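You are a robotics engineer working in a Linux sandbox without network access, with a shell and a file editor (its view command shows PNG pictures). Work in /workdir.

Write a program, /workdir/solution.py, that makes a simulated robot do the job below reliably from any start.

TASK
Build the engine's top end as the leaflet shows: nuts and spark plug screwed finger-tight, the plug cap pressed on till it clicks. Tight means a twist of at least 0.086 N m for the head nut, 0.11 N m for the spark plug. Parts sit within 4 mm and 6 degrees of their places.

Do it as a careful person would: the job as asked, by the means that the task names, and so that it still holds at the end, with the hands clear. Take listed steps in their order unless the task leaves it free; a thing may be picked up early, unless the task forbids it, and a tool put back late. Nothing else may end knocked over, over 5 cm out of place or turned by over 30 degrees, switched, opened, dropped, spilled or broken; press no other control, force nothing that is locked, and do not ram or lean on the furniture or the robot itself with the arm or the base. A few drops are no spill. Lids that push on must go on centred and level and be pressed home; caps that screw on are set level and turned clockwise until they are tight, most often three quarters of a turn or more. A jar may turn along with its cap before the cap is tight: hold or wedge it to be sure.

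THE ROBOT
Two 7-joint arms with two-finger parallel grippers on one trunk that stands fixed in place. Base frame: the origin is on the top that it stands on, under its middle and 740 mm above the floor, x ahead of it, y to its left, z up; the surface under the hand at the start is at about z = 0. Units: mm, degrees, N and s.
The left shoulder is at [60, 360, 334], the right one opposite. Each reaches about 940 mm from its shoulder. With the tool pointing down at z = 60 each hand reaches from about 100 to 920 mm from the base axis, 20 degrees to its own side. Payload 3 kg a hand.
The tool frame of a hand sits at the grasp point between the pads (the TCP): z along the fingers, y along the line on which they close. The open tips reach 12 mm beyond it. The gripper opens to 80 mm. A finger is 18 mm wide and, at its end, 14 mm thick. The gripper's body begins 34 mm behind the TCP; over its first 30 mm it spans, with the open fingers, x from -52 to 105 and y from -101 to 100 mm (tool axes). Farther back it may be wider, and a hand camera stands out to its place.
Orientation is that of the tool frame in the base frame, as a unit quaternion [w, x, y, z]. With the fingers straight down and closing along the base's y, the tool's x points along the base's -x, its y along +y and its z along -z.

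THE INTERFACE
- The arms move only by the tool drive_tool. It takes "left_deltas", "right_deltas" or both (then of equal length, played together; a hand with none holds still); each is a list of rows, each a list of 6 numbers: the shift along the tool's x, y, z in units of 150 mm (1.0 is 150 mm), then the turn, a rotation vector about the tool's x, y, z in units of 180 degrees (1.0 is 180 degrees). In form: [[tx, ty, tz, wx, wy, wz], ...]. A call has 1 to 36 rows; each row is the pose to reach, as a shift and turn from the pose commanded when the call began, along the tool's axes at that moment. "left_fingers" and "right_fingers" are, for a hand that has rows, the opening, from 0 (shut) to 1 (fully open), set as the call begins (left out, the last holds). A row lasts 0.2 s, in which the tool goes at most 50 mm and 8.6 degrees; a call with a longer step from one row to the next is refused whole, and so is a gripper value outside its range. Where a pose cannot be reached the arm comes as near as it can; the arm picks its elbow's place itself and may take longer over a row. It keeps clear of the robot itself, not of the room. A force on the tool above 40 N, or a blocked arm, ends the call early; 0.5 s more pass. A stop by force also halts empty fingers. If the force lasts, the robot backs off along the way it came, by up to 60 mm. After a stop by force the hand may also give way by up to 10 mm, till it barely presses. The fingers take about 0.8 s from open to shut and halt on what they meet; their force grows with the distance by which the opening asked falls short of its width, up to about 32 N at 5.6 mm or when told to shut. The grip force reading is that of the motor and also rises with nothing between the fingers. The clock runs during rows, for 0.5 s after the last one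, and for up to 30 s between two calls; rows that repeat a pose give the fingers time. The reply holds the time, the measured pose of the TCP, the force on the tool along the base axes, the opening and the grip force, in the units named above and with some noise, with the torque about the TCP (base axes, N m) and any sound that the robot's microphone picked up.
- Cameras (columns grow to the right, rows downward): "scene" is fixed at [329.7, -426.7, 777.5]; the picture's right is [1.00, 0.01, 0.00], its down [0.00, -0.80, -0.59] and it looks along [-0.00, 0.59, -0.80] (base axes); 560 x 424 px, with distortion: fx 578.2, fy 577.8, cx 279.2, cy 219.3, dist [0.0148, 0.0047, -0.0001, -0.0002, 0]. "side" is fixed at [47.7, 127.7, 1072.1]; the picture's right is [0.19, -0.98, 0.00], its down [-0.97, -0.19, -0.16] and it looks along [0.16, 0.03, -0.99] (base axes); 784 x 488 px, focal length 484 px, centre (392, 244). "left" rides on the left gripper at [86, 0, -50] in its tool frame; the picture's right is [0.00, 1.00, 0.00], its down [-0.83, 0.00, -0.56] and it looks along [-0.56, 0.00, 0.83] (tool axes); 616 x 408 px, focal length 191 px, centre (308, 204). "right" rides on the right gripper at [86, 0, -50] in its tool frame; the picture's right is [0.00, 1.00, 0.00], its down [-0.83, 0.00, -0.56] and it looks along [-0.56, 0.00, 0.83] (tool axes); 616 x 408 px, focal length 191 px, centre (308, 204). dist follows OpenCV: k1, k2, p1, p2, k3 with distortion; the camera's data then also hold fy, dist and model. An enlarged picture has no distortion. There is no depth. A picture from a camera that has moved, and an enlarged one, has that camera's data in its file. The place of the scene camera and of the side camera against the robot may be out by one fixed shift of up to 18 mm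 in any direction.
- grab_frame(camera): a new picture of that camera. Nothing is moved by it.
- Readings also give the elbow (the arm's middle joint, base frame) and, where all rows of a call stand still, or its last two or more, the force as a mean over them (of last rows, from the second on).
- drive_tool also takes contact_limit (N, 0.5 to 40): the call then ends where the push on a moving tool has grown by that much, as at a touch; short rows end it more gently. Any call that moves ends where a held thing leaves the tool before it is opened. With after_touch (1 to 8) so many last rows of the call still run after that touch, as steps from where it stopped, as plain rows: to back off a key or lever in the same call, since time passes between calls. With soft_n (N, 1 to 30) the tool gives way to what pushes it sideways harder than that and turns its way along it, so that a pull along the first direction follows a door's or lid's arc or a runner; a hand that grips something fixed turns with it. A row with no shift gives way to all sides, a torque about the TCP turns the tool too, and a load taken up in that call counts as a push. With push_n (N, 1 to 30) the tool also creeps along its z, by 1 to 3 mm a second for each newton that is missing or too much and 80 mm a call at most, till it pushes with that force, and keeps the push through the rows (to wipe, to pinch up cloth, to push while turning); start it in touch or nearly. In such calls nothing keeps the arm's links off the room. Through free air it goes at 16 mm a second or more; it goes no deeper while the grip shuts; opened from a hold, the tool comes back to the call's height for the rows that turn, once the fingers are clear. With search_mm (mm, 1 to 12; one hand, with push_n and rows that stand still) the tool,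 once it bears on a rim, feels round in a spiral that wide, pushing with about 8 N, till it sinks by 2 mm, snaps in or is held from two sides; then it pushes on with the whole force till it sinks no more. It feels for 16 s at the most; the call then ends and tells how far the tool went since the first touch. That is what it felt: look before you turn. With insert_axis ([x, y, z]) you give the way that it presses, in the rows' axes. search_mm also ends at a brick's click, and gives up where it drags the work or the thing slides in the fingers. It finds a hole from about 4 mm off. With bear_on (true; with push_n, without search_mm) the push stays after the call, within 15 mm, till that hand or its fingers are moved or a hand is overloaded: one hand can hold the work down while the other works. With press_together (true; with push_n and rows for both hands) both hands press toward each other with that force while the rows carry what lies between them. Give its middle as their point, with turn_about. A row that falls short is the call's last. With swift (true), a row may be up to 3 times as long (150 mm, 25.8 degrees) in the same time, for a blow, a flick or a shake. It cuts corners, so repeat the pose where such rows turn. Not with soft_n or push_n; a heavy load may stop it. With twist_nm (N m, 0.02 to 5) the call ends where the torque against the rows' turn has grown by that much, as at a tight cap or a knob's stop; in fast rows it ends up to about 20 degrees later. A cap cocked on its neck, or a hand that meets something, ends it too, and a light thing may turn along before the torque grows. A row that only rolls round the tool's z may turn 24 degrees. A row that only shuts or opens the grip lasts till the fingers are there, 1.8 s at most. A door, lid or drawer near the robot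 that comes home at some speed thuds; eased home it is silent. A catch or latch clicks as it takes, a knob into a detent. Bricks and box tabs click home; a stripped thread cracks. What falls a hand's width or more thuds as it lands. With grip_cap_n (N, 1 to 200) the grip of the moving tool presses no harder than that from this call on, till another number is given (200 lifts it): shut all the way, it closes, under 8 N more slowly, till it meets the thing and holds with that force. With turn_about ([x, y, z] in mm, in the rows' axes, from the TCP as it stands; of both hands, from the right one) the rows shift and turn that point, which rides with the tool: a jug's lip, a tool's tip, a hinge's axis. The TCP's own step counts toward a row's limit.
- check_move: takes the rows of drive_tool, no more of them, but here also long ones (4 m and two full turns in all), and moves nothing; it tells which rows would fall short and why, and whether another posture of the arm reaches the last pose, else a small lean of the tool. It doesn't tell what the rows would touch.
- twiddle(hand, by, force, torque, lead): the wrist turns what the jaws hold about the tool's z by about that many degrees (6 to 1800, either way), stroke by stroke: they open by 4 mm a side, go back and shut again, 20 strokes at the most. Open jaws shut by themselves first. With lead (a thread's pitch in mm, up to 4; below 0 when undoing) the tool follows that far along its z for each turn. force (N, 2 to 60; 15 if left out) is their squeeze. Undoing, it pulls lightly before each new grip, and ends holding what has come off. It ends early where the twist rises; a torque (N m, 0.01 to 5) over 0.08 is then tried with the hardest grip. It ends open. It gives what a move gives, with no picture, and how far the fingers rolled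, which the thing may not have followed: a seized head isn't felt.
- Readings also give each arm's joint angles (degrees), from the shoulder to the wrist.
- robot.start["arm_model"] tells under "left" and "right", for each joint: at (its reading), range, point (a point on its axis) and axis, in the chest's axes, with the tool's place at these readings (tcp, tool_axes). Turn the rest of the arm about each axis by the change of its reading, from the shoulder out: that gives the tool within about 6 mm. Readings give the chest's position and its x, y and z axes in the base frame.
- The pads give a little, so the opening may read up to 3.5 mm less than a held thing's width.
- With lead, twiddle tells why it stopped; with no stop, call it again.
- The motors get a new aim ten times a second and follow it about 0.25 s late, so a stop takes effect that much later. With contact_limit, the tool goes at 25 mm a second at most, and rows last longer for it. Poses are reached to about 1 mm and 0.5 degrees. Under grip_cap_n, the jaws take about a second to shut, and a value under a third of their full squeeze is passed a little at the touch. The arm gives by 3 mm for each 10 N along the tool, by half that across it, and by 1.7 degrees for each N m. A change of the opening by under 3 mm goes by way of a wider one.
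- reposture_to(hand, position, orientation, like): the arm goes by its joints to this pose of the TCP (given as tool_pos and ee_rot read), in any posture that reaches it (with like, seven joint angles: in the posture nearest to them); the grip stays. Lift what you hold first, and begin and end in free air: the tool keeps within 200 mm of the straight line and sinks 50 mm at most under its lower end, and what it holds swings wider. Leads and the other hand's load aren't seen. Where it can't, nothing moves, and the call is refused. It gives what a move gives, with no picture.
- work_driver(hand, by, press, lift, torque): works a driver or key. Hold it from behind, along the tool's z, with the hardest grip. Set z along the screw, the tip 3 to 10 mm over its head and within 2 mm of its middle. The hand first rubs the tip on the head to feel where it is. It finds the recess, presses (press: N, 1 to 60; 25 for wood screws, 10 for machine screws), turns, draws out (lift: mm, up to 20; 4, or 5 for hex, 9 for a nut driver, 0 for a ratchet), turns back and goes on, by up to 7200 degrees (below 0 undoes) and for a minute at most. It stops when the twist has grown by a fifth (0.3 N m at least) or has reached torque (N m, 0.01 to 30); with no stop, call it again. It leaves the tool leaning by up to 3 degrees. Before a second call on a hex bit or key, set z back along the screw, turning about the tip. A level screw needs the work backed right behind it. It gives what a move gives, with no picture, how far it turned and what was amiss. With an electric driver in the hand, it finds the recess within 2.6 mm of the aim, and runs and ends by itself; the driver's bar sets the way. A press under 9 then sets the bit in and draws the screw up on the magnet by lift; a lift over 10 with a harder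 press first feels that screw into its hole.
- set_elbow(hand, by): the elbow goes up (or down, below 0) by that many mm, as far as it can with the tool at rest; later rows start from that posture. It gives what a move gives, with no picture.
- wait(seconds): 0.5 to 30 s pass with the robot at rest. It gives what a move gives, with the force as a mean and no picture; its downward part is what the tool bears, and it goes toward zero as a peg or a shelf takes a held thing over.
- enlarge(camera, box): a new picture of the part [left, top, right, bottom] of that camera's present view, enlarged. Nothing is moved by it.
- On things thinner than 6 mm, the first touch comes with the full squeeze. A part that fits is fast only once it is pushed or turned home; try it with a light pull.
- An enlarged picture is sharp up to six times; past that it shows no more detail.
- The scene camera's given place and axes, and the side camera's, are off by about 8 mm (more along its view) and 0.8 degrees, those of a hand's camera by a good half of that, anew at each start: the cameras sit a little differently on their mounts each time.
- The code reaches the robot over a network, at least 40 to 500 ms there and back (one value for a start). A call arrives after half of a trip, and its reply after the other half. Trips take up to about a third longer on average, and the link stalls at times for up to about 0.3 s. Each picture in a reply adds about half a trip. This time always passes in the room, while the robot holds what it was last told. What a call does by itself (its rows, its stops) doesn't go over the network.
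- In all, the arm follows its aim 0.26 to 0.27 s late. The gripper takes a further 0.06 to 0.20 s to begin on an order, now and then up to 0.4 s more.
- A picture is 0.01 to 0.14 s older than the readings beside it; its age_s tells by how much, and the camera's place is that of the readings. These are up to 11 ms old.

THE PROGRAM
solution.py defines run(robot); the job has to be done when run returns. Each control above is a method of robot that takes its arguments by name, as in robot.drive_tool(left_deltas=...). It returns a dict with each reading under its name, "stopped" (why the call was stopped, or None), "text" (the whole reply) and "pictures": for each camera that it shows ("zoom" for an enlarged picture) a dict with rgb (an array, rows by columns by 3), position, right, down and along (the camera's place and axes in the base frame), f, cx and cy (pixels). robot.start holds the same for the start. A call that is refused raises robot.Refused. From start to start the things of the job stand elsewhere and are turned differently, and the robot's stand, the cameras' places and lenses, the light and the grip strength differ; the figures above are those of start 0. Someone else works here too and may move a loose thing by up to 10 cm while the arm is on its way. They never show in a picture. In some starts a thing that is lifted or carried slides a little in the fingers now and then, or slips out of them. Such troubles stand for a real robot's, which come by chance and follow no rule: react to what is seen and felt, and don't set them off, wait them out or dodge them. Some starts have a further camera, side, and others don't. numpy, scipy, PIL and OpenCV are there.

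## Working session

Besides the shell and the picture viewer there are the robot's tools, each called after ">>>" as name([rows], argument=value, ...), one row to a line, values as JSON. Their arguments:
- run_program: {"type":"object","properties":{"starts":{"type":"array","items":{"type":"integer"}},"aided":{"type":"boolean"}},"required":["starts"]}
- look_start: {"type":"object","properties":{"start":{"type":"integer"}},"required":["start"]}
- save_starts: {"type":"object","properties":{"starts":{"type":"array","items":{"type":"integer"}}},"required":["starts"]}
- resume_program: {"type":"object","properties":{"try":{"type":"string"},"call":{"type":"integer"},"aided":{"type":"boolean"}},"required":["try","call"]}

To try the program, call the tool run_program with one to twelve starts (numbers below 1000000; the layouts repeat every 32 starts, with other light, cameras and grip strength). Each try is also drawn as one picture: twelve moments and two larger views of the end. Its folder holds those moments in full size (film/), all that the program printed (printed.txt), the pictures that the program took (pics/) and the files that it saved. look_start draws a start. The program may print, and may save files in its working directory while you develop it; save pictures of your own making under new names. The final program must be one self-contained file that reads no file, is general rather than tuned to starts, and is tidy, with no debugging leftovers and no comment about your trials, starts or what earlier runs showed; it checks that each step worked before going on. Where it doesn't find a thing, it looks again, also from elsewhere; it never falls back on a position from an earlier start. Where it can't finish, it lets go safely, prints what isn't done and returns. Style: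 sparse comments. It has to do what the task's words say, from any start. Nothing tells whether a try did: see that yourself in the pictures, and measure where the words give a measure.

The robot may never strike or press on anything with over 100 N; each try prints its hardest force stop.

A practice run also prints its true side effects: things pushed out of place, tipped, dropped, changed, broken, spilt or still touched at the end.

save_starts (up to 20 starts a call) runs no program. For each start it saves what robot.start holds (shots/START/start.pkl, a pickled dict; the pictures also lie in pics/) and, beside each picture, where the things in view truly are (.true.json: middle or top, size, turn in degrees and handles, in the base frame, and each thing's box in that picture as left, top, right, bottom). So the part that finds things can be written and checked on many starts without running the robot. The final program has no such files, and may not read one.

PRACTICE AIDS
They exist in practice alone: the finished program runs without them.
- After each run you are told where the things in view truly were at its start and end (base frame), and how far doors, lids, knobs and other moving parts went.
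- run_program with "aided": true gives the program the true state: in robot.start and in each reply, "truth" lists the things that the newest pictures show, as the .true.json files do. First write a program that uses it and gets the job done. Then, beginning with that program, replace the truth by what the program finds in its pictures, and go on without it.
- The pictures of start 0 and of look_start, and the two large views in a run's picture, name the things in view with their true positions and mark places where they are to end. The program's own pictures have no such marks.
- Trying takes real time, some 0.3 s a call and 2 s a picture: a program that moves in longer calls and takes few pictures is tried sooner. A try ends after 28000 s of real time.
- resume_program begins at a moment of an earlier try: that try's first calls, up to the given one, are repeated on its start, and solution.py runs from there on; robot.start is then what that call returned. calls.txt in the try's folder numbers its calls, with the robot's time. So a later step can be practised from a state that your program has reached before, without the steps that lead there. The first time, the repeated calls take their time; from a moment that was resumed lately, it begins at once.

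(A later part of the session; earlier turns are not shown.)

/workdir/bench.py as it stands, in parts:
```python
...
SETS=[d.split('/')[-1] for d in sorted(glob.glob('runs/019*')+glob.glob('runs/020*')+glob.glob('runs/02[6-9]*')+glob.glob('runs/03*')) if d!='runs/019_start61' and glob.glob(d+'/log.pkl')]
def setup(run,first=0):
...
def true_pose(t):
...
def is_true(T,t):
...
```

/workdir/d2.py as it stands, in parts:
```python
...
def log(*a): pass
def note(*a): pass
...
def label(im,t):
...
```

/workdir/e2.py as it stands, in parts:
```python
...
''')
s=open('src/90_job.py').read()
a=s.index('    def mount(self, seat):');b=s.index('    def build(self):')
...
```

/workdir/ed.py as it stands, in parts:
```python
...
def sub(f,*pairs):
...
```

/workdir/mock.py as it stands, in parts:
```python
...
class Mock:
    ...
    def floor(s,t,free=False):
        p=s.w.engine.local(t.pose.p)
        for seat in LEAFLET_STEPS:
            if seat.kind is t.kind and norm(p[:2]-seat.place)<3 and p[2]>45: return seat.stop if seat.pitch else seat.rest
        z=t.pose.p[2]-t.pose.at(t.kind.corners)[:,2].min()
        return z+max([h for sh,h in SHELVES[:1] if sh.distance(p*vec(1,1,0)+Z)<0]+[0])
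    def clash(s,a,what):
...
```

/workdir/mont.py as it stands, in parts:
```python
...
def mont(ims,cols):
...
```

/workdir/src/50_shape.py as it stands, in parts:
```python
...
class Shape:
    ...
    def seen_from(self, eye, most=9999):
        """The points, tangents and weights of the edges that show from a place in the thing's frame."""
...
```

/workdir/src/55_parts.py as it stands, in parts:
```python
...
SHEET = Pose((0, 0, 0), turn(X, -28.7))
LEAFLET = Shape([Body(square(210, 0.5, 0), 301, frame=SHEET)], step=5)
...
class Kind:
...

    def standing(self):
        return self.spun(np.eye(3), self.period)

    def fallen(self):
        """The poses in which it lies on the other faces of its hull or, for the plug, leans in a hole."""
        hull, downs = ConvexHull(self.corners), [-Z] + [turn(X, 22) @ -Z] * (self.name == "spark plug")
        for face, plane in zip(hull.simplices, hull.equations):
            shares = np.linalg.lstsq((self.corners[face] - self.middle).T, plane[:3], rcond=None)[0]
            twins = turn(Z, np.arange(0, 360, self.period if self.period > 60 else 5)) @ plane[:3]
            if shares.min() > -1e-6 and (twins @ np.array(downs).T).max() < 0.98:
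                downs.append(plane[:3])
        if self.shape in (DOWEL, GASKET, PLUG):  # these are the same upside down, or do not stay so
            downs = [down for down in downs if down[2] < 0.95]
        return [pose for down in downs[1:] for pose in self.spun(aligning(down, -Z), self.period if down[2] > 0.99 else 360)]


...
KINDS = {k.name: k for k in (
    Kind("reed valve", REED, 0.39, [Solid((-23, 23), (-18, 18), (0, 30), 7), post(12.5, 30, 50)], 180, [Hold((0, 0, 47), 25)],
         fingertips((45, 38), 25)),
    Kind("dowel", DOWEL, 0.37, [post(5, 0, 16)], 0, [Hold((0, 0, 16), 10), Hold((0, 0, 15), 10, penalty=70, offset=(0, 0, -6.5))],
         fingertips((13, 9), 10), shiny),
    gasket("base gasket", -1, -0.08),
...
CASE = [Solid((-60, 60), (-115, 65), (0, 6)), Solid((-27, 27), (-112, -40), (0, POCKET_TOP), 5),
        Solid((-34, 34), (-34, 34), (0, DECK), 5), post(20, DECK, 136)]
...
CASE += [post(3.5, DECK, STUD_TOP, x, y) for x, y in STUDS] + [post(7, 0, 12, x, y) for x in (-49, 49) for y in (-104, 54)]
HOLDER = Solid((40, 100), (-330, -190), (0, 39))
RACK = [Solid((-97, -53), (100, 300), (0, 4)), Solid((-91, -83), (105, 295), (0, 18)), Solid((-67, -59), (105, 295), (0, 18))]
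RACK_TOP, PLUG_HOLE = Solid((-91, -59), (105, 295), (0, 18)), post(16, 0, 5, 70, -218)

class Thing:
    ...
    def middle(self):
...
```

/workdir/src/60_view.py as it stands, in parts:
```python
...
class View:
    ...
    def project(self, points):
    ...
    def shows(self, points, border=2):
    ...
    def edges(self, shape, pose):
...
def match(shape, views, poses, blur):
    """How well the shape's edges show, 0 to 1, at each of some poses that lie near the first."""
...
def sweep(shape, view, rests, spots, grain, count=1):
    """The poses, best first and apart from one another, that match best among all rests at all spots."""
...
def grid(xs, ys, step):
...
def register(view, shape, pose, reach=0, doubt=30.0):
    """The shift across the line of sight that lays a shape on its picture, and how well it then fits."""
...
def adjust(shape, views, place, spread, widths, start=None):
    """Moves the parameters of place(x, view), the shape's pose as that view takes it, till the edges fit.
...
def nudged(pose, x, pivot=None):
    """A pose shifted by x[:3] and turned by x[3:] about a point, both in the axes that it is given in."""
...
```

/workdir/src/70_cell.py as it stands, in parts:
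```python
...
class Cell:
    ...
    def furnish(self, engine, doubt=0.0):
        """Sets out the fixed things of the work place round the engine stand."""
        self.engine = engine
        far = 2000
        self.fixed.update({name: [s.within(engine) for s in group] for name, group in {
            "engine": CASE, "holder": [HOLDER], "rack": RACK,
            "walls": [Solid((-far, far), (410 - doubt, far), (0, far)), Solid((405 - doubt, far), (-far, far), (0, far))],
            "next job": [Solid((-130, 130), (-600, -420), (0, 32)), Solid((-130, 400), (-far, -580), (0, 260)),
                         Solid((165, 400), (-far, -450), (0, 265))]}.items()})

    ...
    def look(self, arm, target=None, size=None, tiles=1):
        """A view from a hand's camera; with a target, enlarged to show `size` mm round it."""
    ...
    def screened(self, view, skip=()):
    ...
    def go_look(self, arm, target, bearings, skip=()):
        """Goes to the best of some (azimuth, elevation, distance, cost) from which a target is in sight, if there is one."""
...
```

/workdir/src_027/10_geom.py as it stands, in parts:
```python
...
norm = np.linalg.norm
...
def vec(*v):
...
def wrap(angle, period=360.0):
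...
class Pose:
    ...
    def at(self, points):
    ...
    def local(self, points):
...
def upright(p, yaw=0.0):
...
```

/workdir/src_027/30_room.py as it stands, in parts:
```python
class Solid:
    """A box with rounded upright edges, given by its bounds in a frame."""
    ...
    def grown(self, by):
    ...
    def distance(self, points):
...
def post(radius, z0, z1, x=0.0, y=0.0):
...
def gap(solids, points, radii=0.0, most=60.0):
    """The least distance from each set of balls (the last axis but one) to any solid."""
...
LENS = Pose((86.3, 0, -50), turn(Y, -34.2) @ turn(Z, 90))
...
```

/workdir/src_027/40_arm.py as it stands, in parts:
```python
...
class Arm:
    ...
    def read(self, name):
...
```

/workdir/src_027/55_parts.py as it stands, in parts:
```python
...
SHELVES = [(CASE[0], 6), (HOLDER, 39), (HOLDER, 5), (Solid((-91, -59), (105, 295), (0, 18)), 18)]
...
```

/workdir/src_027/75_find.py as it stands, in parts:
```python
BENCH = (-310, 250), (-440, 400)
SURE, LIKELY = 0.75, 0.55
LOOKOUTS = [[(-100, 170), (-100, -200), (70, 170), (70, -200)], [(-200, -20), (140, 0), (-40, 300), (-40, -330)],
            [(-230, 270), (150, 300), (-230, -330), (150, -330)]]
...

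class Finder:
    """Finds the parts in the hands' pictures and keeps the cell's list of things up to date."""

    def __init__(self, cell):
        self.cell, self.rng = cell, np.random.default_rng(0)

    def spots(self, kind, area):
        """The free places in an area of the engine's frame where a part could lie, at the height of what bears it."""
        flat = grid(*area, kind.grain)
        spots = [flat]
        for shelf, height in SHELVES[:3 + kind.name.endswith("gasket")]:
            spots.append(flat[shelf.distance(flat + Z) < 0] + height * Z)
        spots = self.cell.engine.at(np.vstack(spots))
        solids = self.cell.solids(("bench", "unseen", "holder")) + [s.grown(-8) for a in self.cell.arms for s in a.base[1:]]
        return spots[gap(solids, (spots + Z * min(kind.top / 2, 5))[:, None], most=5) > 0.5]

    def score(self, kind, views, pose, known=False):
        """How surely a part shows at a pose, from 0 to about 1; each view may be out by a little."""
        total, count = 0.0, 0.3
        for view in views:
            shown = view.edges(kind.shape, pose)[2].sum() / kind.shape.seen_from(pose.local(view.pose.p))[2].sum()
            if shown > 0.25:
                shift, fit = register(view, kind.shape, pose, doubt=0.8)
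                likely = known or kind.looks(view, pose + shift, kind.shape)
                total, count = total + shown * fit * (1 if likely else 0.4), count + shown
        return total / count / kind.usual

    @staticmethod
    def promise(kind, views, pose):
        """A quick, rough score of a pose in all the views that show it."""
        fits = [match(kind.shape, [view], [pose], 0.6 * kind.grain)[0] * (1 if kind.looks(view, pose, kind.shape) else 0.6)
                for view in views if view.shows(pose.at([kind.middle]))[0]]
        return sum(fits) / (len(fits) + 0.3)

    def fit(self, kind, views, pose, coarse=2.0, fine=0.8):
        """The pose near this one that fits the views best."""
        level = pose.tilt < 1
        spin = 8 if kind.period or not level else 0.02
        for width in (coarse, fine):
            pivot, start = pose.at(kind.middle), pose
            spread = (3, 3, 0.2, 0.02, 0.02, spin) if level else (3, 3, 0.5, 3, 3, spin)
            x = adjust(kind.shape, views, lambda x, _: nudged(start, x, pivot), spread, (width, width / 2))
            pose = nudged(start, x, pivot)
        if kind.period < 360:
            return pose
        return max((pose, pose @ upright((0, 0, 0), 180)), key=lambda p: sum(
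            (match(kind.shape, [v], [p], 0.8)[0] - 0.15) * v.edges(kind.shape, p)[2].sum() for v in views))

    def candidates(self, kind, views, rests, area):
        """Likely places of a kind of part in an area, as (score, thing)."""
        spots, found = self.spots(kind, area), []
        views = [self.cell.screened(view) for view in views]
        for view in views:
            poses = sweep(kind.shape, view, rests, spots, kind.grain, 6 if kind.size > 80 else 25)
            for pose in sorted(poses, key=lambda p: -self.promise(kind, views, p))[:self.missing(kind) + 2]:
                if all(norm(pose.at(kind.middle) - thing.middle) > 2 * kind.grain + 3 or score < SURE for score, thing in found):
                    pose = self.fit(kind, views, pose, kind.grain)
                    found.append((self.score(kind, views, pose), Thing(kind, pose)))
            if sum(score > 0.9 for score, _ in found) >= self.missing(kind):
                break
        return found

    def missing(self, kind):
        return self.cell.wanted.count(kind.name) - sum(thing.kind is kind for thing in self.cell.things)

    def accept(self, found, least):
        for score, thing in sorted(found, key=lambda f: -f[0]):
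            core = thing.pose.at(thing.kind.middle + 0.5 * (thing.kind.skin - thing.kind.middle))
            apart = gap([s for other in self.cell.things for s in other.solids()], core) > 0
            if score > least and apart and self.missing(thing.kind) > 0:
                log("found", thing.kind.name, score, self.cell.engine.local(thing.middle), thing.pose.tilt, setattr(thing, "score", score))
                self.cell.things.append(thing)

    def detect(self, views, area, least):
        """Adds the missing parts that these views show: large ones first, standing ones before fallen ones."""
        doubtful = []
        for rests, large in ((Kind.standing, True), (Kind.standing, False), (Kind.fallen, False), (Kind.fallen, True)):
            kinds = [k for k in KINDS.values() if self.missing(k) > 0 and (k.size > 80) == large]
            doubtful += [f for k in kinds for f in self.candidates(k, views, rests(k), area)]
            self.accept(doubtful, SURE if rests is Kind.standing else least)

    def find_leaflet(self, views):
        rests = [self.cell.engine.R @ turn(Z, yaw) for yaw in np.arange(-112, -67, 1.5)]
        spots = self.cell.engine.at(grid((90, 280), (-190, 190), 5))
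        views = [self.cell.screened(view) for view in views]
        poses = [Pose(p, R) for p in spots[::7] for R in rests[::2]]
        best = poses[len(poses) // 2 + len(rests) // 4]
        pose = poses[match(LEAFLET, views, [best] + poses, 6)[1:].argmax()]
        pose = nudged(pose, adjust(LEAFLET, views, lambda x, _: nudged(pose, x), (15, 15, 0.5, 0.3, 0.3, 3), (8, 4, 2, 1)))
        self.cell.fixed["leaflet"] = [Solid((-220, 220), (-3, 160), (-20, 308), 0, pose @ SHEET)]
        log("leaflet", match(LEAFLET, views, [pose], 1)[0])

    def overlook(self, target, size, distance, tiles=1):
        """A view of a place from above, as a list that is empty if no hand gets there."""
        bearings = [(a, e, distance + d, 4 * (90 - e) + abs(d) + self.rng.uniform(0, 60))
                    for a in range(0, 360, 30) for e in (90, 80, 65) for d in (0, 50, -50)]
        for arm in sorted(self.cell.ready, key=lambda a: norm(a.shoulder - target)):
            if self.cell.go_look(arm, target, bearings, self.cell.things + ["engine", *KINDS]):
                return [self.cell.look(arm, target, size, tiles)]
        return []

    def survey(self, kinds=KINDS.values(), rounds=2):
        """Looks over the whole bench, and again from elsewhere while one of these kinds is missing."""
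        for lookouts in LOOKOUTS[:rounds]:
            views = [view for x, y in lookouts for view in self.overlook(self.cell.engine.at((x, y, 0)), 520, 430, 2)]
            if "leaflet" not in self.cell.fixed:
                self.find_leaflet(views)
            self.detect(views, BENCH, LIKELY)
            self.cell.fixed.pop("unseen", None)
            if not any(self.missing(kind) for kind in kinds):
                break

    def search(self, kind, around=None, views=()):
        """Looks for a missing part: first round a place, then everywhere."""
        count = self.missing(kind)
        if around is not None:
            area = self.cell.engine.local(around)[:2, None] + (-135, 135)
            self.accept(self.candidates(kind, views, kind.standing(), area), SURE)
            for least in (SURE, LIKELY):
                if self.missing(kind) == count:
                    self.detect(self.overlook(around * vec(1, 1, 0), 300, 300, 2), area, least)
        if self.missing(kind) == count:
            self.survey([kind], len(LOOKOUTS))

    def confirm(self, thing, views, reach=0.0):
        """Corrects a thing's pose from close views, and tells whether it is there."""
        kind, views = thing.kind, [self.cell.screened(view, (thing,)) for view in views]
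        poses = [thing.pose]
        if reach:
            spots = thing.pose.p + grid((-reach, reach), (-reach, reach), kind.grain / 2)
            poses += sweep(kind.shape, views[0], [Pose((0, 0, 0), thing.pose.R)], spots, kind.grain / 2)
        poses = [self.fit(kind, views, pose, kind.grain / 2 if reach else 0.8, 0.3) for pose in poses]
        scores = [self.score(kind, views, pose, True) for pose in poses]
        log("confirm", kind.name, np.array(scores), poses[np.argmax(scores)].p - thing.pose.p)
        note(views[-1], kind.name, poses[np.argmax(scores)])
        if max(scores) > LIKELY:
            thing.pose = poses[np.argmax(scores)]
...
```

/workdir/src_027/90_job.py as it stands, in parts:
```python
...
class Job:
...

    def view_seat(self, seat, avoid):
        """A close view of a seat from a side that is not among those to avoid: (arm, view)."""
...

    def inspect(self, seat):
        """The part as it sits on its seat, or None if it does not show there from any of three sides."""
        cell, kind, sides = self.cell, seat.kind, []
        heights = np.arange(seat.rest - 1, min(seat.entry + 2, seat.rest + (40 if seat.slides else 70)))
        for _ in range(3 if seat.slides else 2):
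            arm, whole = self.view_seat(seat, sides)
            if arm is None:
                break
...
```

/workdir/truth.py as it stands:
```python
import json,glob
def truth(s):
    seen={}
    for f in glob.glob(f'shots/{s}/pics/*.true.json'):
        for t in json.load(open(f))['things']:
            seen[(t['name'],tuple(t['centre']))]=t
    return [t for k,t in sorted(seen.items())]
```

View /workdir/v/a.png

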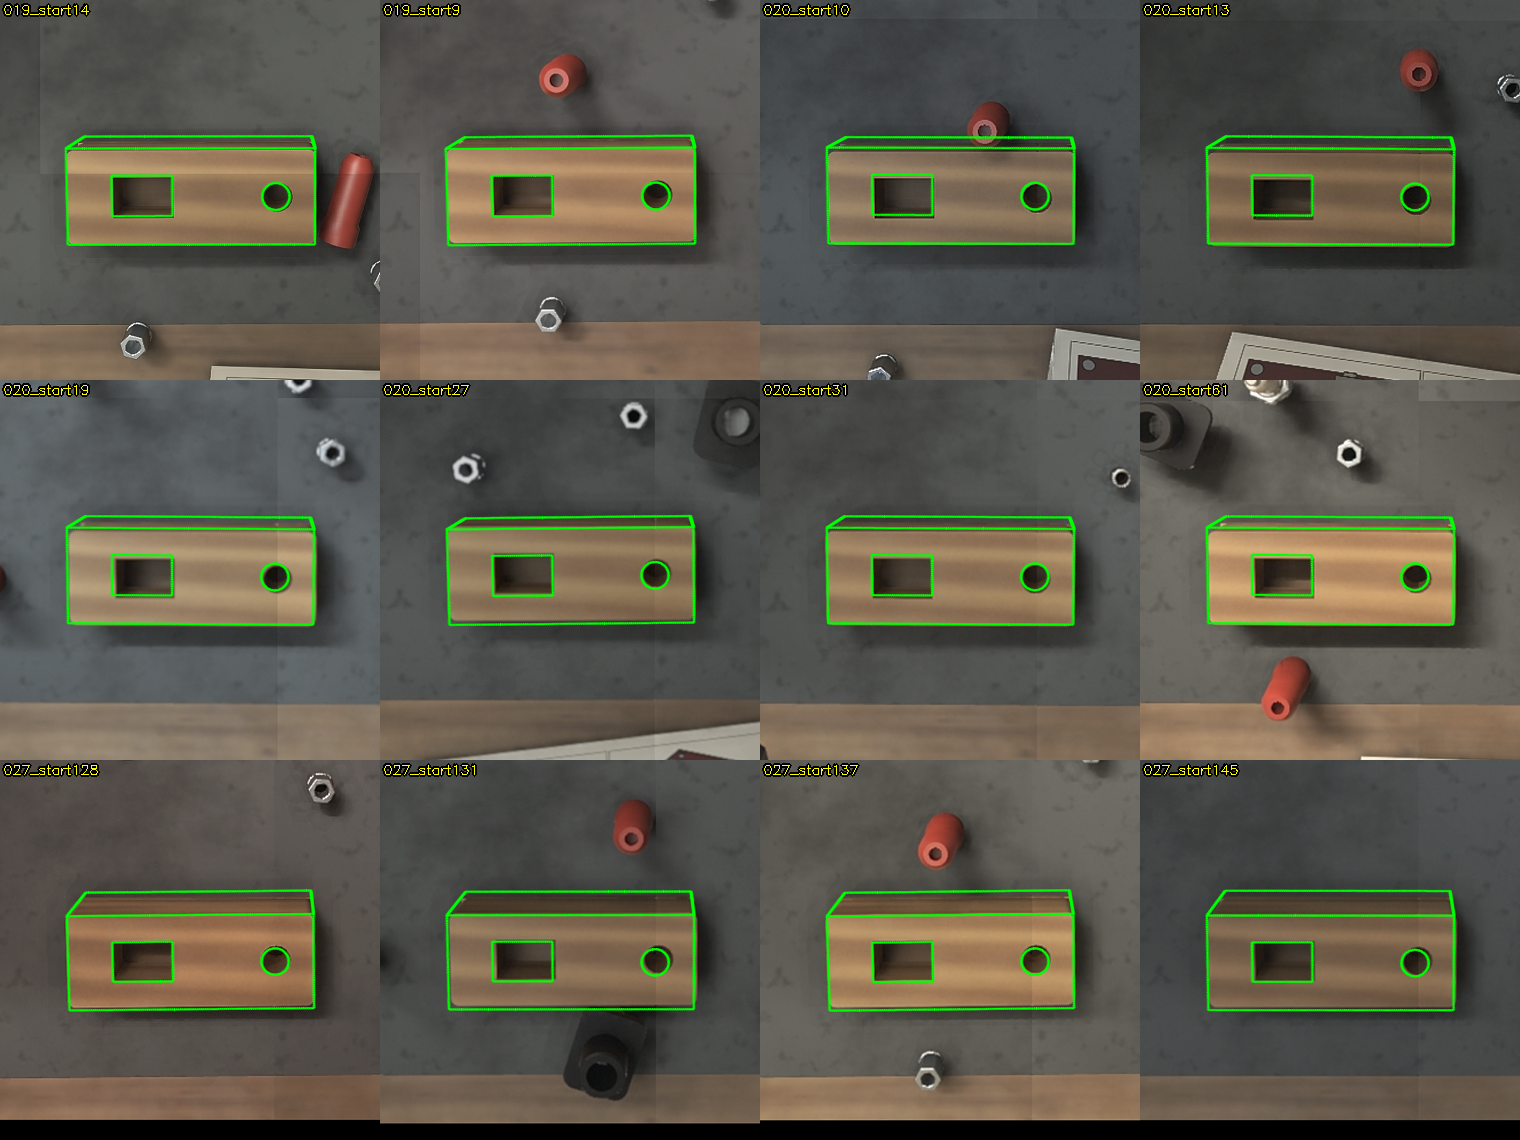

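```bash
cd /workdir; cat ed.py; cat > e5.py <<'E'
from ed import sub
sub('55_','HOLDER = Solid((40, 100), (-330, -190), (0, 39))','HOLDER = [Solid(xs, ys, (0, 39)) for xs, ys in (((37, 87), (-254, -181)), ((37, 87), (-308, -285)),\n                                                ((37, 51), (-308, -181)), ((72, 87), (-308, -181)))]',
 'RACK_TOP, PLUG_HOLE = Solid((-91, -59), (105, 295), (0, 18)), post(16, 0, 5, 70, -218)','RACK_TOP = Solid((-91, -59), (105, 295), (0, 18))',
 '    def standing(self):','    @functools.cached_property\n    def standing(self):','    def fallen(self):','    @functools.cached_property\n    def fallen(self):')
sub('70_','"holder": [HOLDER]','"holder": HOLDER')
s=open('src/70_cell.py').read().rstrip('\n')
s+='''

    def close_view(self, target, size, elevation, avoid, skip=()):
        """A close view of a place from a side that is not among those to avoid, and is added to them: (arm, view)."""
        for arm in sorted(self.ready, key=lambda a: norm(a.pose.p - target)):
            bearings = [(arm.pose.yaw + a, elevation + e, r, abs(a) / 2 + 3 * e + r / 5)
                        for a in range(-180, 180, 20) for e in (0, 10, 20) for r in (200, 260)
                        if all(abs(wrap(arm.pose.yaw + a - other)) > 60 for other in avoid)]
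            if self.go_look(arm, target, bearings, skip):
                avoid.append(np.degrees(np.arctan2(*((arm.pose @ LENS).p - target)[1::-1])))
                return arm, self.look(arm, target + 10 * Z, size)
        return None, None


'''
open('src/70_cell.py','w').write(s)
s=open('src/90_job.py').read()
a=s.index('    def view_seat(');b=s.index('    def inspect(')
s=s[:a]+s[b:]
s=s.replace('''            arm, whole = self.view_seat(seat, sides)
''','''            arm, whole = cell.close_view(top, kind.size + 80, 45, sides, ("engine",) * int(kind.size > 60))
''').replace('''        heights = np.arange(seat.rest - 1,''','''        top = cell.engine.at((*seat.place, seat.rest + kind.top))
        heights = np.arange(seat.rest - 1,''')
open('src/90_job.py','w').write(s)
s=open('src/75_find.py').read()
a=s.index('class Finder:')
s=s[:a].replace('SURE, LIKELY = 0.75, 0.55','SURE, LIKELY, DOUBTFUL = 0.75, 0.55, 0.42')+'''class Finder:
    """Finds the parts in the hands' pictures and keeps the cell's list of things up to date."""

    def __init__(self, cell):
        self.cell, self.rng = cell, np.random.default_rng(0)
        self.doubts = []

    def spots(self, kind, area, anywhere):
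        """The free places in an area of the engine's frame where a part could lie, at the height of what bears it."""
        flat = grid(*area, kind.grain)
        shelves = [CASE[0]] + [RACK_TOP] * kind.name.endswith("gasket") + HOLDER * anywhere
        spots = self.cell.engine.at(np.vstack([flat] + [flat[s.distance(flat + Z) < 0] + s.bounds[2, 1] * Z for s in shelves]))
        solids = self.cell.solids(("bench", "unseen")) + [s.grown(-8) for a in self.cell.arms for s in a.base[1:]]
        return spots[gap(solids, (spots + Z * min(kind.top / 2, 5))[:, None], most=5) > 0.5]

    @staticmethod
    def score(kind, views, pose, known=False):
        """How surely a part shows at a pose, from 0 to about 1; each view may be out by a little."""
        total, count = 0.0, 0.15 if known else 0.3
        for view in views:
            shown = view.edges(kind.shape, pose)[2].sum() / kind.shape.seen_from(pose.local(view.pose.p))[2].sum()
            if shown > 0.25:
                shift, fit = register(view, kind.shape, pose, doubt=0.8)
                likely = known or kind.looks(view, pose + shift, kind.shape)
                total, count = total + shown * fit * (1 if likely else 0.4), count + shown
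        return total / count / kind.usual

    @staticmethod
    def promise(kind, views, pose):
        """A quick, rough score of a pose in all the views that show it."""
        fits = [match(kind.shape, [view], [pose], 0.6 * kind.grain)[0] * (1 if kind.looks(view, pose, kind.shape) else 0.6)
                for view in views if view.shows(pose.at([kind.middle]))[0]]
        return sum(fits) / (len(fits) + 0.3)

    @staticmethod
    def fit(kind, views, pose, coarse, fine=0.8):
        """The pose near this one that fits the views best."""
        level = pose.tilt < 1
        spin = 8 if kind.period or not level else 0.02
        for width in (coarse, fine):
            pivot, start = pose.at(kind.middle), pose
            spread = (3, 3, 0.2, 0.02, 0.02, spin) if level else (3, 3, 0.5, 3, 3, spin)
            x = adjust(kind.shape, views, lambda x, _: nudged(start, x, pivot), spread, (width, width / 2))
            pose = nudged(start, x, pivot)
        if kind.period < 360:
            return pose
        return max((pose, pose @ upright((0, 0, 0), 180)), key=lambda p: sum(
            (match(kind.shape, [v], [p], 0.8)[0] - 0.15) * v.edges(kind.shape, p)[2].sum() for v in views))

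    def candidates(self, kind, views, area, fallen=False):
        """Likely places of a kind of part in an area, as (score, thing)."""
        spots, found = self.spots(kind, area, fallen), []
        views = [self.cell.screened(view) for view in views]
        for view in views:
            poses = sweep(kind.shape, view, kind.fallen if fallen else kind.standing, spots, kind.grain, 8 if kind.size > 80 else 25)
            for pose in sorted(poses, key=lambda p: -self.promise(kind, views, p))[:self.missing(kind) + 2]:
                if all(norm(pose.at(kind.middle) - thing.middle) > 2 * kind.grain + 3 or score < SURE for score, thing in found):
                    pose = self.fit(kind, views, pose, kind.grain)
                    found.append((self.score(kind, views, pose), Thing(kind, pose)))
            if sum(score > 0.9 for score, _ in found) >= self.missing(kind):
                break
        return found

    def missing(self, kind):
        return self.cell.wanted.count(kind.name) - sum(thing.kind is kind for thing in self.cell.things)

    def is_new(self, thing):
        core = thing.pose.at(thing.kind.middle + 0.5 * (thing.kind.skin - thing.kind.middle))
        return self.missing(thing.kind) > 0 and gap([s for other in self.cell.things for s in other.solids()], core) > 0

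    def trust(self, thing):
        """A factor that falls with each time that such a thing was sought there in vain."""
        return 0.75 ** sum(t.kind is thing.kind and norm(t.middle - thing.middle) < thing.kind.size / 2 + 5 for t in self.doubts)

    def accept(self, found, least):
        for score, thing in sorted(found, key=lambda f: -f[0]):
            if score > least and self.is_new(thing):
                log("found", thing.kind.name, score, self.cell.engine.local(thing.middle), thing.pose.tilt, setattr(thing, "score", score))
                self.cell.things.append(thing)

    def examine(self, thing):
        """Looks closely, from two sides, at a doubtful sighting and takes in what is really there."""
        cell, sides = self.cell, []
        looks = [cell.close_view(thing.middle, thing.kind.size + 80, 55, sides, ("holder",)) for _ in range(2)]
        views = [view for arm, view in looks if arm]
        area = cell.engine.local(thing.middle)[:2, None] + vec(-1, 1) * (thing.kind.size / 2 + 10)
        kinds = [k for k in KINDS.values() if self.missing(k) > 0 and k.size < thing.kind.size + 60]
        found = [f for k in kinds for fallen in (False, True) for f in self.candidates(k, views, area, fallen)]
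        log("examined", thing.kind.name, cell.engine.local(thing.middle), len(views), [(t.kind.name, round(s, 2), round(t.pose.tilt)) for s, t in sorted(found, key=lambda f: -f[0])[:4]])
        self.accept([(score * (1 if t.pose.tilt < 1 else 0.92), t) for score, t in found], CLOSE)
        if self.is_new(thing):
            self.doubts.append(thing)

    def detect(self, views, area, kinds):
        """Adds the missing parts that stand plainly in these views, large ones first, and examines doubtful signs of some kinds."""
        found = []
        for large in (True, False):
            found += [(score * self.trust(thing), thing) for k in KINDS.values() if self.missing(k) > 0 and (k.size > 80) == large
                      for score, thing in self.candidates(k, views, area)]
            self.accept(found, SURE)
        for least in (LIKELY, DOUBTFUL):
            for score, thing in sorted(found, key=lambda f: -f[0])[:40]:
                if thing.kind in kinds and score * self.trust(thing) > least and self.is_new(thing):
                    self.examine(thing)
            if least == LIKELY:
                found += [f for k in kinds if self.missing(k) > 0 for f in self.candidates(k, views, area, True)]

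    def find_leaflet(self):
        """Finds the leaflet on its stand, which the arms have to keep clear of."""
        cell = self.cell
        target, rests = cell.engine.at((276, 0, 133)), [upright((0, 0, 0), cell.engine.yaw + a) for a in np.arange(-112, -67, 2)]
        views, spots = [], cell.engine.at(grid((110, 290), (-190, 190), 6))
        for azimuth in (180, 140, 220):
            bearings = [(cell.engine.yaw + azimuth + a, e, r, 2 * abs(a) + abs(e - 50) + abs(r - 430) / 2)
                        for a in (0, -15, 15) for e in (40, 50, 60, 70) for r in (380, 430, 480)]
            arm = next((arm for arm in cell.ready if cell.go_look(arm, target, bearings)), None)
            if arm:
                views.append(cell.screened(cell.look(arm)))
                poses = [nudged(pose, adjust(LEAFLET, views, lambda x, _: nudged(pose, x), (15, 15, 0.5, 0.3, 0.3, 3), (8, 4, 2, 1)))
                         for pose in sweep(LEAFLET, views[-1], rests, spots, 8, 4)]
                fits = [match(LEAFLET, views, [pose], 1)[0] for pose in poses]
                log("leaflet", np.array(fits), [cell.engine.local(p.p) for p in poses])
                if max(fits, default=0) > 0.4:
                    note(views[-1], "LEAFLET", poses[np.argmax(fits)])
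                    cell.fixed["leaflet"] = [Solid((-220, 220), (-3, 160), (-20, 308), 0, poses[np.argmax(fits)] @ SHEET)]
                    return
        cell.fixed["leaflet"] = [Solid((-340, 340), (0, 300), (0, 310), 0, cell.engine @ upright((150, 0, 0), -90) @ SHEET)]

    def overlook(self, target, size, distance):
        """A view of a place from above, as a list that is empty if no hand gets there."""
        bearings = [(a, e, distance + d, 4 * (90 - e) + abs(d) + self.rng.uniform(0, 60))
                    for a in range(0, 360, 30) for e in (90, 80, 65) for d in (0, 50, -50)]
        for arm in sorted(self.cell.ready, key=lambda a: norm(a.shoulder - target)):
            if self.cell.go_look(arm, target, bearings, self.cell.things + ["engine", "holder", "rack", *KINDS]):
                return [self.cell.look(arm, target, size, 2)]
        return []

    def survey(self, kinds=tuple(KINDS.values()), rounds=2):
        """Looks over the whole bench, and again from elsewhere while one of these kinds is missing."""
        for lookouts in LOOKOUTS[:rounds]:
            self.detect([view for x, y in lookouts for view in self.overlook(self.cell.engine.at((x, y, 0)), 520, 430)], BENCH, kinds)
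            if not any(self.missing(kind) for kind in kinds):
                break
        self.cell.fixed.pop("unseen", None)

    def search(self, kind, around=None, views=()):
        """Looks for a missing part: first round a place, then everywhere."""
        count = self.missing(kind)
        if around is not None:
            area = self.cell.engine.local(around)[:2, None] + (-135, 135)
            self.accept([(score * self.trust(thing), thing) for score, thing in self.candidates(kind, views, area)], SURE)
            for _ in range(2):
                if self.missing(kind) == count:
                    self.detect(self.overlook(around * vec(1, 1, 0), 300, 300), area, [kind])
        if self.missing(kind) == count:
            self.survey([kind], len(LOOKOUTS))

    def confirm(self, thing, views, reach=0.0):
        """Corrects a thing's pose from close views, the newest first, and tells whether it is still there."""
        kind, views = thing.kind, [self.cell.screened(view, (thing,)) for view in views]
        poses = [thing.pose]
        if reach:
            spots = thing.pose.p + grid((-reach, reach), (-reach, reach), kind.grain / 2)
            poses += sweep(kind.shape, views[0], [Pose((0, 0, 0), thing.pose.R)], spots, kind.grain / 2)
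        poses = [self.fit(kind, views, pose, kind.grain / 2 if reach else 0.8, 0.3) for pose in poses]
        scores = [self.score(kind, views[:1], pose, True) for pose in poses]
        log("confirm", kind.name, np.array(scores), poses[np.argmax(scores)].p - thing.pose.p)
        note(views[0], kind.name, poses[np.argmax(scores)])
        if max(scores) > LIKELY:
            thing.pose = poses[np.argmax(scores)]
        else:
            self.doubts.append(thing)
        return max(scores) > LIKELY


'''
s=s.replace('SURE, LIKELY, DOUBTFUL = 0.75, 0.55, 0.42','SURE, CLOSE, LIKELY, DOUBTFUL = 0.75, 0.65, 0.55, 0.42')
open('src/75_find.py','w').write(s)
s=open('mock.py').read().replace("for sh,h in SHELVES[:1] if","for sh,h in [(CASE[0],6)] if");open('mock.py','w').write(s)
E
python3 e5.py; cat > t10.py <<'E'
from bench import *
for run in SETS[int(sys.argv[1])::2]:
    cell,V,T=setup(run);F=Finder(cell);t0=time.time();ex=[];best={}
    def examine(t):
        ok,u,d=is_true(T,t);s=F.score(t.kind,[cell.screened(v) for v in V],t.pose)
        near=d<t.kind.size/2+5 and not any(norm(x.middle-u['centre'])<15 for x in cell.things)
        ex.append(f"{t.kind.name[:6]} {s:.2f} t{t.pose.tilt:.0f} "+('OK' if ok else 'near' if near else str(cell.engine.local(t.middle).round())))
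        if near: x=Thing(KINDS[u['name']],true_pose(u));x.score=0;cell.things.append(x)
        else: F.doubts.append(t)
    F.examine=examine
    _c=F.candidates;false=[]
    def cand(*a):
        r=_c(*a)
        false.extend((s,t) for s,t in r if not is_true(T,t)[0] and len(a)<4);return r
    F.candidates=cand
    F.detect(V,BENCH,list(KINDS.values()))
    f=max(false,key=lambda f:f[0])
    print(run,*[f"{t.kind.name[:3]}{t.score:.2f}"+('' if is_true(T,t)[0] else f'**{cell.engine.local(t.middle).round()}') for t in cell.things if t.score<.85 or not is_true(T,t)[0]],'| false',f[1].kind.name,f'{f[0]:.2f}',is_true(T,f[1])[1]['name'] if is_true(T,f[1])[2]<30 else cell.engine.local(f[1].middle).round(),'| ex',ex,'MISSING' *any(F.missing(k) for k in KINDS.values()),[k.name for k in KINDS.values() if F.missing(k)],f'{time.time()-t0:.0f}s',flush=True)
E
export OMP_NUM_THREADS=1; (timeout 570 python3 t10.py 0 > o0.txt 2>&1 &) ; timeout 570 python3 t10.py 1 > o1.txt 2>&1; sleep 5; cat o0.txt o1.txt
```

```text
import sys
def sub(f,*pairs):
    p='/workdir/'+(f if '.' in f else [x for x in __import__('glob').glob('src/*.py',root_dir='/workdir') if f in x][0])
    s=open(p).read()
    for a,b in zip(pairs[::2],pairs[1::2]):
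        if s.count(a)!=1: print('!!! count',s.count(a),repr(a[:70]));continue
        s=s.replace(a,b)
    open(p,'w').write(s)
019_start14 bar0.79 plu0.00 | false dowel 0.68 nut | ex ['plug c 0.67 t90 OK']  [] 71s
019_start9 | false spark plug 0.70 spark plug | ex ['nut 0.59 t100 [ 67. 398.   7.]', 'nut 0.57 t99 [-122.  398.    7.]'] MISSING ['nut'] 84s
020_start10 nut0.85 plu0.00 | false dowel 0.69 nut | ex ['plug c 0.66 t0 OK', 'dowel 0.89 t91 [50. 64.  5.]', 'dowel 0.67 t91 [-76. 284.   5.]'] MISSING ['dowel'] 63s
020_start13 plu0.83 | false dowel 0.67 nut | ex []  [] 42s
020_start19 | false dowel 0.77 nut | ex ['dowel 0.81 t90 [-77. 286.   5.]', 'dowel 0.50 t90 [-19.  41.  11.]', 'dowel 0.47 t90 [51. 65. 10.]'] MISSING ['dowel'] 68s
020_start27 spa0.00 | false dowel 0.62 nut | ex ['spark  0.77 t90 OK']  [] 70s
020_start31 dow0.82 ree0.82 | false dowel 0.71 nut | ex []  [] 38s
020_start61 nut0.85 nut0.84 dow0.78 | false dowel 0.71 nut | ex []  [] 42s
027_start128 nut0.82 spa0.00 dow0.00 | false dowel 0.70 nut | ex ['spark  0.75 t0 OK', 'dowel 0.72 t0 OK']  [] 37s
019_start4 spa0.00 | false dowel 0.64 nut | ex ['spark  0.58 t23 OK']  [] 72s
020_start1 | false dowel 0.66 nut | ex []  [] 30s
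020_start11 spa0.84 | false dowel 0.73 nut | ex []  [] 35s
020_start16 | false dowel 0.74 nut | ex ['dowel 0.61 t90 [101. 353.   5.]'] MISSING ['dowel'] 43s
020_start22 hea0.81 | false dowel 0.67 nut | ex []  [] 47s
020_start28 dow0.85 | false dowel 0.68 nut | ex []  [] 36s
020_start5 hea0.85 spa0.00 | false dowel 0.74 nut | ex ['spark  0.65 t93 OK']  [] 65s
026_start103 | false dowel 0.74 nut | ex []  [] 23s
027_start130 hea0.85 spa0.82 | false dowel 0.63 nut | ex []  [] 28s
027_start134 hea0.77 | false dowel 0.72 nut | ex []  [] 30s
027_start140 plu0.82 | false dowel 0.77 nut | ex ['dowel 0.76 t90 [  70. -266.    5.]', 'dowel 0.73 t89 [-103.  210.    5.]', 'dowel 0.66 t90 [-75. 286.   5.]', 'dowel 0.58 t90 [-75. 210.   5.]', 'dowel 0.54 t92 [-57. 210.   5.]'] MISSING ['dowel'] 50s
027_start147 hea0.84 spa0.84 ree0.82 dow0.00 plu0.00 | false dowel 0.73 nut | ex ['dowel 0.75 t0 OK', 'plug c 0.59 t0 OK', 'dowel 0.88 t90 [-81. 206.   5.]', 'dowel 0.87 t90 [  79. -208.   44.]', 'dowel 0.75 t90 [  79. -192.   44.]', 'dowel 0.55 t90 [-75. 286.   5.]', 'dowel 0.42 t90 [-54. 286.   5.]'] MISSING ['dowel'] 52s
027_start153 hea0.83 dow0.75 ree0.00 | false dowel 0.70 nut | ex ['reed v 0.72 t0 OK', 'dowel 0.89 t90 [-75. 118.   5.]', 'dowel 0.72 t90 [-75. 286.   5.]', 'dowel 0.71 t90 [-75. 286.   5.]', 'dowel 0.68 t91 [-57. 210.   5.]', 'dowel 0.63 t89 [-59. 185.   5.]', 'dowel 0.61 t90 [-57. 118.   5.]', 'dowel 0.53 t90 [-53. 286.   5.]', 'dowel 0.48 t92 [-194.   57.    5.]'] MISSING ['dowel'] 49s
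```

```bash
cd /workdir; cat > t11.py <<'E'
from bench import *
ims=[]
for run,name in (('019_start9','nut'),('020_start10','dowel'),('020_start19','dowel'),('020_start16','dowel'),('027_start140','dowel'),('027_start147','dowel'),('027_start153','dowel')):
    cell,V,T=setup(run);F=Finder(cell)
    things=[Thing(KINDS[t['name']],true_pose(t)) for t in T];R=[]
    for t in things:
        if t.kind.name!=name: continue
        cell.things=[x for x in things if x is not t];W=[cell.screened(v) for v in V]
        p=F.fit(t.kind,W,t.pose,1.5);R.append((F.score(t.kind,W,p),F.score(t.kind,W,p,True),p,W))
    s,sk,p,W=min(R,key=lambda r:r[0]);k=KINDS[name]
    print(run,[round(r[0],2) for r in R],sk,cell.engine.local(p.p),[(round(v.edges(k.shape,p)[2].sum()/k.shape.seen_from(p.local(v.pose.p))[2].sum(),2),round(F.score(k,[v],p,True),2)) for v in W])
    for v in (W+W)[:4]:
        u=v.project(p.at(k.middle));M=np.array([[3,0,110-3*u[0]],[0,3,110-3*u[1]]]);im=cv2.warpAffine(v.rgb[...,::-1].copy(),M,(220,220),flags=cv2.INTER_CUBIC);cv2.circle(im,(110,110),50,(0,255,0));ims.append(label(im,run))
cv2.imwrite('v/a.png',mont(ims,8))
E
OMP_NUM_THREADS=1 python3 t11.py; cat o0.txt | tail -4
```

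```text
019_start9 [np.float64(1.06), np.float64(1.04), np.float64(1.04), 0.0] 0.0 [ 149.11 -403.69    1.24] [(np.float64(0.0), 0.0), (np.float64(0.0), 0.0), (np.float64(0.0), 0.0), (np.float64(0.0), 0.0)]
020_start10 [np.float64(1.01), np.float64(1.15)] 1.0822786742838586 [-102.15 -369.45    0.38] [(np.float64(0.0), 0.0), (np.float64(1.0), np.float64(1.05)), (np.float64(0.0), 0.0), (np.float64(1.0), np.float64(0.98))]
020_start19 [np.float64(0.54), np.float64(0.95)] 0.6100466280214458 [  76.86 -401.64    0.56] [(np.float64(0.0), 0.0), (np.float64(1.0), np.float64(0.61)), (np.float64(0.14), 0.0), (np.float64(0.0), 0.0)]
020_start16 [np.float64(0.81), np.float64(1.12)] 0.8682714178248662 [-232.14 -126.9     0.29] [(np.float64(0.0), 0.0), (np.float64(1.0), np.float64(0.87)), (np.float64(0.0), 0.0), (np.float64(1.0), np.float64(0.75))]
027_start140 [np.float64(0.89), np.float64(0.74)] 0.8388212864137032 [ 119.23 -361.11    0.47] [(np.float64(0.0), 0.0), (np.float64(1.0), np.float64(0.84)), (np.float64(0.0), 0.0)]
027_start147 [0.0, np.float64(0.75)] 0.0 [  76.53 -402.41    0.62] [(np.float64(0.0), 0.0), (np.float64(0.0), 0.0), (np.float64(0.0), 0.0)]
027_start153 [np.float64(0.84), np.float64(0.75)] 0.7894899181659643 [ 82.24 -77.3    0.6 ] [(np.float64(0.78), np.float64(0.46)), (np.float64(1.0), np.float64(0.99)), (np.float64(1.0), np.float64(0.65))]
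020_start27 spa0.00 | false dowel 0.62 nut | ex ['spark  0.77 t90 OK']  [] 70s
020_start31 dow0.82 ree0.82 | false dowel 0.71 nut | ex []  [] 38s
020_start61 nut0.85 nut0.84 dow0.78 | false dowel 0.71 nut | ex []  [] 42s
027_start128 nut0.82 spa0.00 dow0.00 | false dowel 0.70 nut | ex ['spark  0.75 t0 OK', 'dowel 0.72 t0 OK']  [] 37s
```

View /workdir/v/a.png

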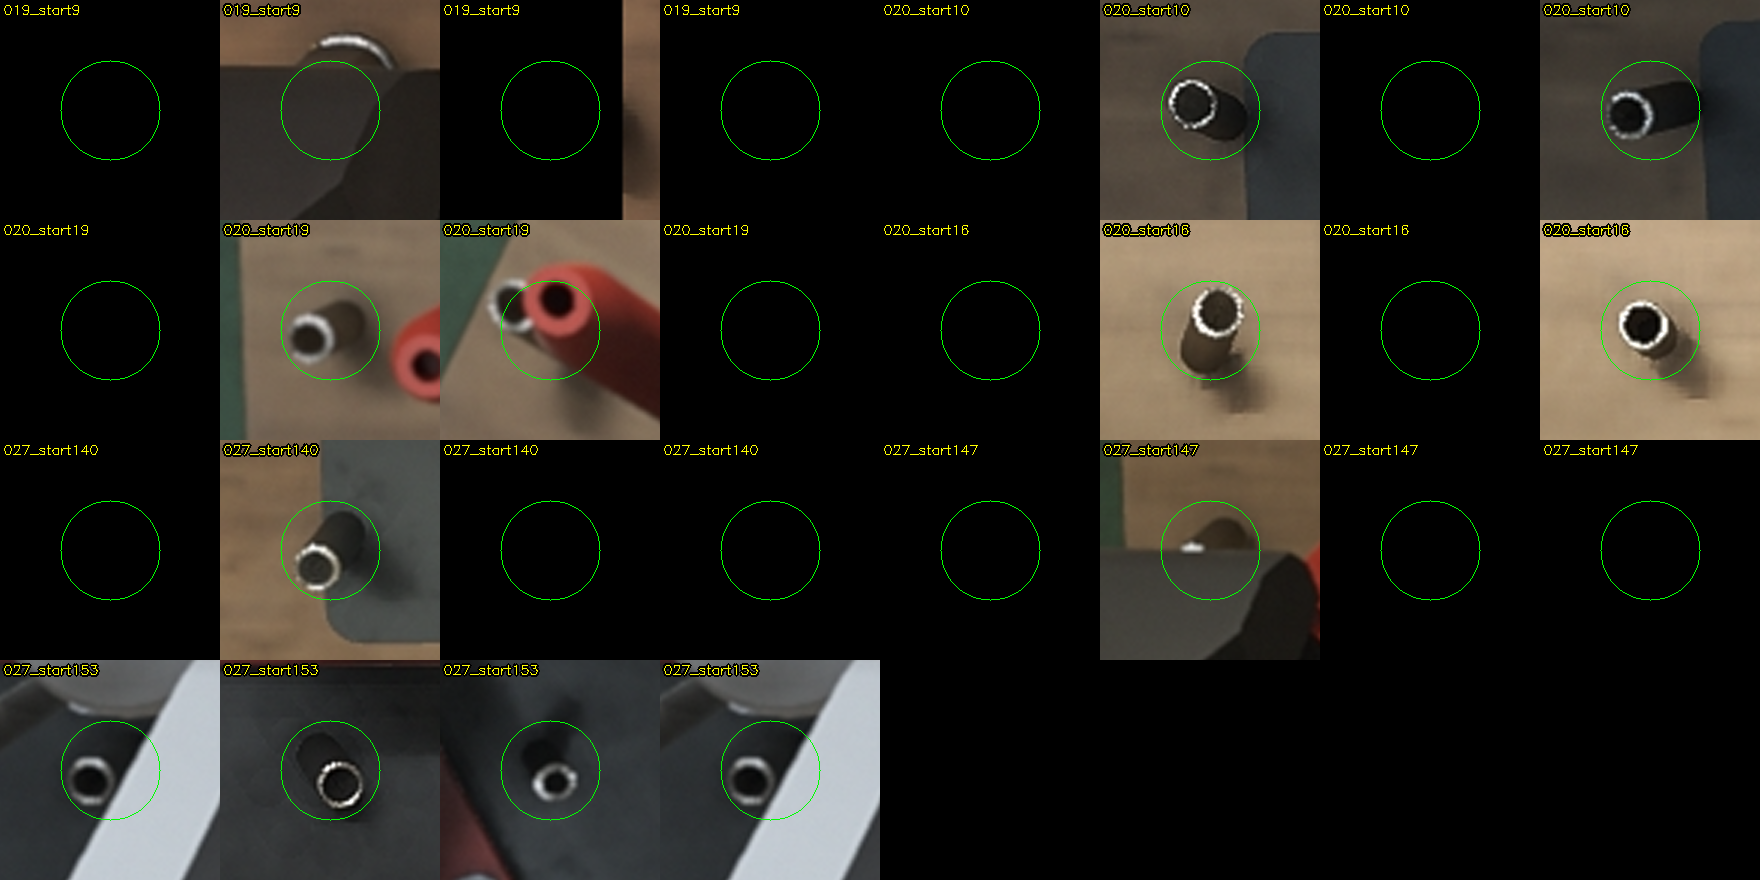

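```bash
cd /workdir; cat > e6.py <<'E'
from ed import sub
sub('75_','''        for large in (True, False):
            found += [(score * self.trust(thing), thing) for k in KINDS.values() if self.missing(k) > 0 and (k.size > 80) == large
                      for score, thing in self.candidates(k, views, area)]
            self.accept(found, SURE)
''','''        for kind in sorted(KINDS.values(), key=lambda k: -k.size):
            if self.missing(kind) > 0:
                found += self.candidates(kind, views, area)
                self.accept([(score * self.trust(thing), thing) for score, thing in found], SURE)
''','sorted(found, key=lambda f: -f[0])[:40]:','sorted(found, key=lambda f: -f[0]):')
E
python3 e6.py; cat > t12.py <<'E'
from bench import *
for run in ('020_start10','020_start19','020_start16','027_start140','027_start153'):
    cell,V,T=setup(run);F=Finder(cell);k=KINDS['dowel']
    things=[Thing(KINDS[t['name']],true_pose(t)) for t in T];cell.things=[t for t in things if t.kind is not k]
    W=[cell.screened(v) for v in V];spots=F.spots(k,BENCH,False)
    for t in things:
        if t.kind is not k: continue
        out=[]
        for v in W:
            P=sweep(k.shape,v,k.standing,spots,k.grain,60);pr=np.array([F.promise(k,W,p) for p in P]);d=[norm(p.p-t.pose.p) for p in P]
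            if d and min(d)<9:
                i=int(np.argmin(d));out.append((i,int((pr>pr[i]).sum()),round(min(d),1),round(pr[i],2),round(P[i].p[2])))
            else: out.append('shown' if v.shows(t.middle[None])[0] else '-')
        print(run,cell.engine.local(t.pose.p),out)
    print([(round(s,2),is_true(T,t)[0]) for s,t in F.candidates(k,V,BENCH)])
E
OMP_NUM_THREADS=1 python3 t12.py
```

```text
020_start10 [-101.82 -369.2     0.46] ['-', (0, 1, np.float64(0.6), np.float64(0.31), 0), '-', (0, 1, np.float64(1.7), np.float64(0.24), 0)]
020_start10 [  93.47 -132.44    0.46] [(0, 0, np.float64(0.5), np.float64(0.36), 0), (1, 0, np.float64(1.5), np.float64(0.33), 0), (0, 0, np.float64(1.5), np.float64(0.33), 0), (1, 0, np.float64(2.1), np.float64(0.33), 0)]
[(np.float64(1.15), np.True_), (np.float64(0.1), False), (np.float64(0.23), False), (np.float64(0.09), False), (np.float64(1.02), np.True_), (np.float64(0.22), False), (np.float64(0.1), False)]
020_start19 [  77.13 -402.64    0.59] ['-', (1, 1, np.float64(0.6), np.float64(0.27), -1), (57, 38, np.float64(9.0), np.float64(-0.0), -1), '-']
020_start19 [ 96.59 -30.61   0.59] [(0, 0, np.float64(1.5), np.float64(0.33), -1), (0, 0, np.float64(0.6), np.float64(0.39), -1), (0, 0, np.float64(2.2), np.float64(0.33), -1), (0, 0, np.float64(0.6), np.float64(0.39), -1)]
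[(np.float64(0.95), np.True_), (np.float64(-0.02), False), (np.float64(0.23), False), (np.float64(-0.11), False), (np.float64(0.54), np.True_), (np.float64(0.26), False), (np.float64(0.11), False), (np.float64(0.16), np.False_), (np.float64(0.21), np.False_), (np.float64(0.14), False), (np.float64(0.15), False), (np.float64(0.17), False), (np.float64(0.07), np.False_)]
020_start16 [-231.47 -127.66    0.29] ['-', (1, 1, np.float64(1.3), np.float64(0.3), 0), '-', (1, 1, np.float64(1.3), np.float64(0.3), 0)]
020_start16 [   6.61 -182.31    0.29] [(0, 0, np.float64(0.4), np.float64(0.42), 0), (0, 0, np.float64(0.4), np.float64(0.42), 0), (0, 0, np.float64(0.4), np.float64(0.42), 0), (0, 0, np.float64(0.4), np.float64(0.42), 0)]
[(np.float64(1.12), np.True_), (np.float64(0.24), False), (np.float64(0.23), False), (np.float64(0.19), False), (np.float64(0.81), np.True_), (np.float64(0.06), np.False_), (np.float64(0.09), np.False_), (np.float64(0.15), False), (np.float64(0.09), False), (np.float64(0.06), False), (np.float64(0.19), np.False_), (np.float64(0.06), False)]
027_start140 [ -68.47 -231.36    0.47] ['-', (0, 0, np.float64(0.5), np.float64(0.37), 0), '-']
027_start140 [ 118.69 -360.12    0.47] ['-', (1, 1, np.float64(0.7), np.float64(0.26), 0), '-']
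[(np.float64(0.18), False), (np.float64(0.32), False), (np.float64(0.18), False), (np.float64(0.21), False), (np.float64(0.89), np.True_), (np.float64(0.74), np.True_), (np.float64(0.35), False), (np.float64(0.32), False), (np.float64(0.18), False), (np.float64(0.26), False), (np.float64(0.21), False), (np.float64(0.17), False)]
027_start153 [   5.68 -396.35    0.68] ['-', (1, 2, np.float64(2.0), np.float64(0.26), -1), '-']
027_start153 [ 81.66 -77.34   0.68] [(0, 0, np.float64(0.8), np.float64(0.31), -1), (0, 0, np.float64(1.5), np.float64(0.29), -1), (0, 0, np.float64(0.8), np.float64(0.31), -1)]
[(np.float64(0.75), np.True_), (np.float64(0.38), np.False_), (np.float64(0.21), False), (np.float64(0.26), False), (0.0, False), (np.float64(0.84), np.True_), (np.float64(0.14), False), (np.float64(0.38), np.False_), (np.float64(0.26), False), (np.float64(0.3), np.False_)]
```

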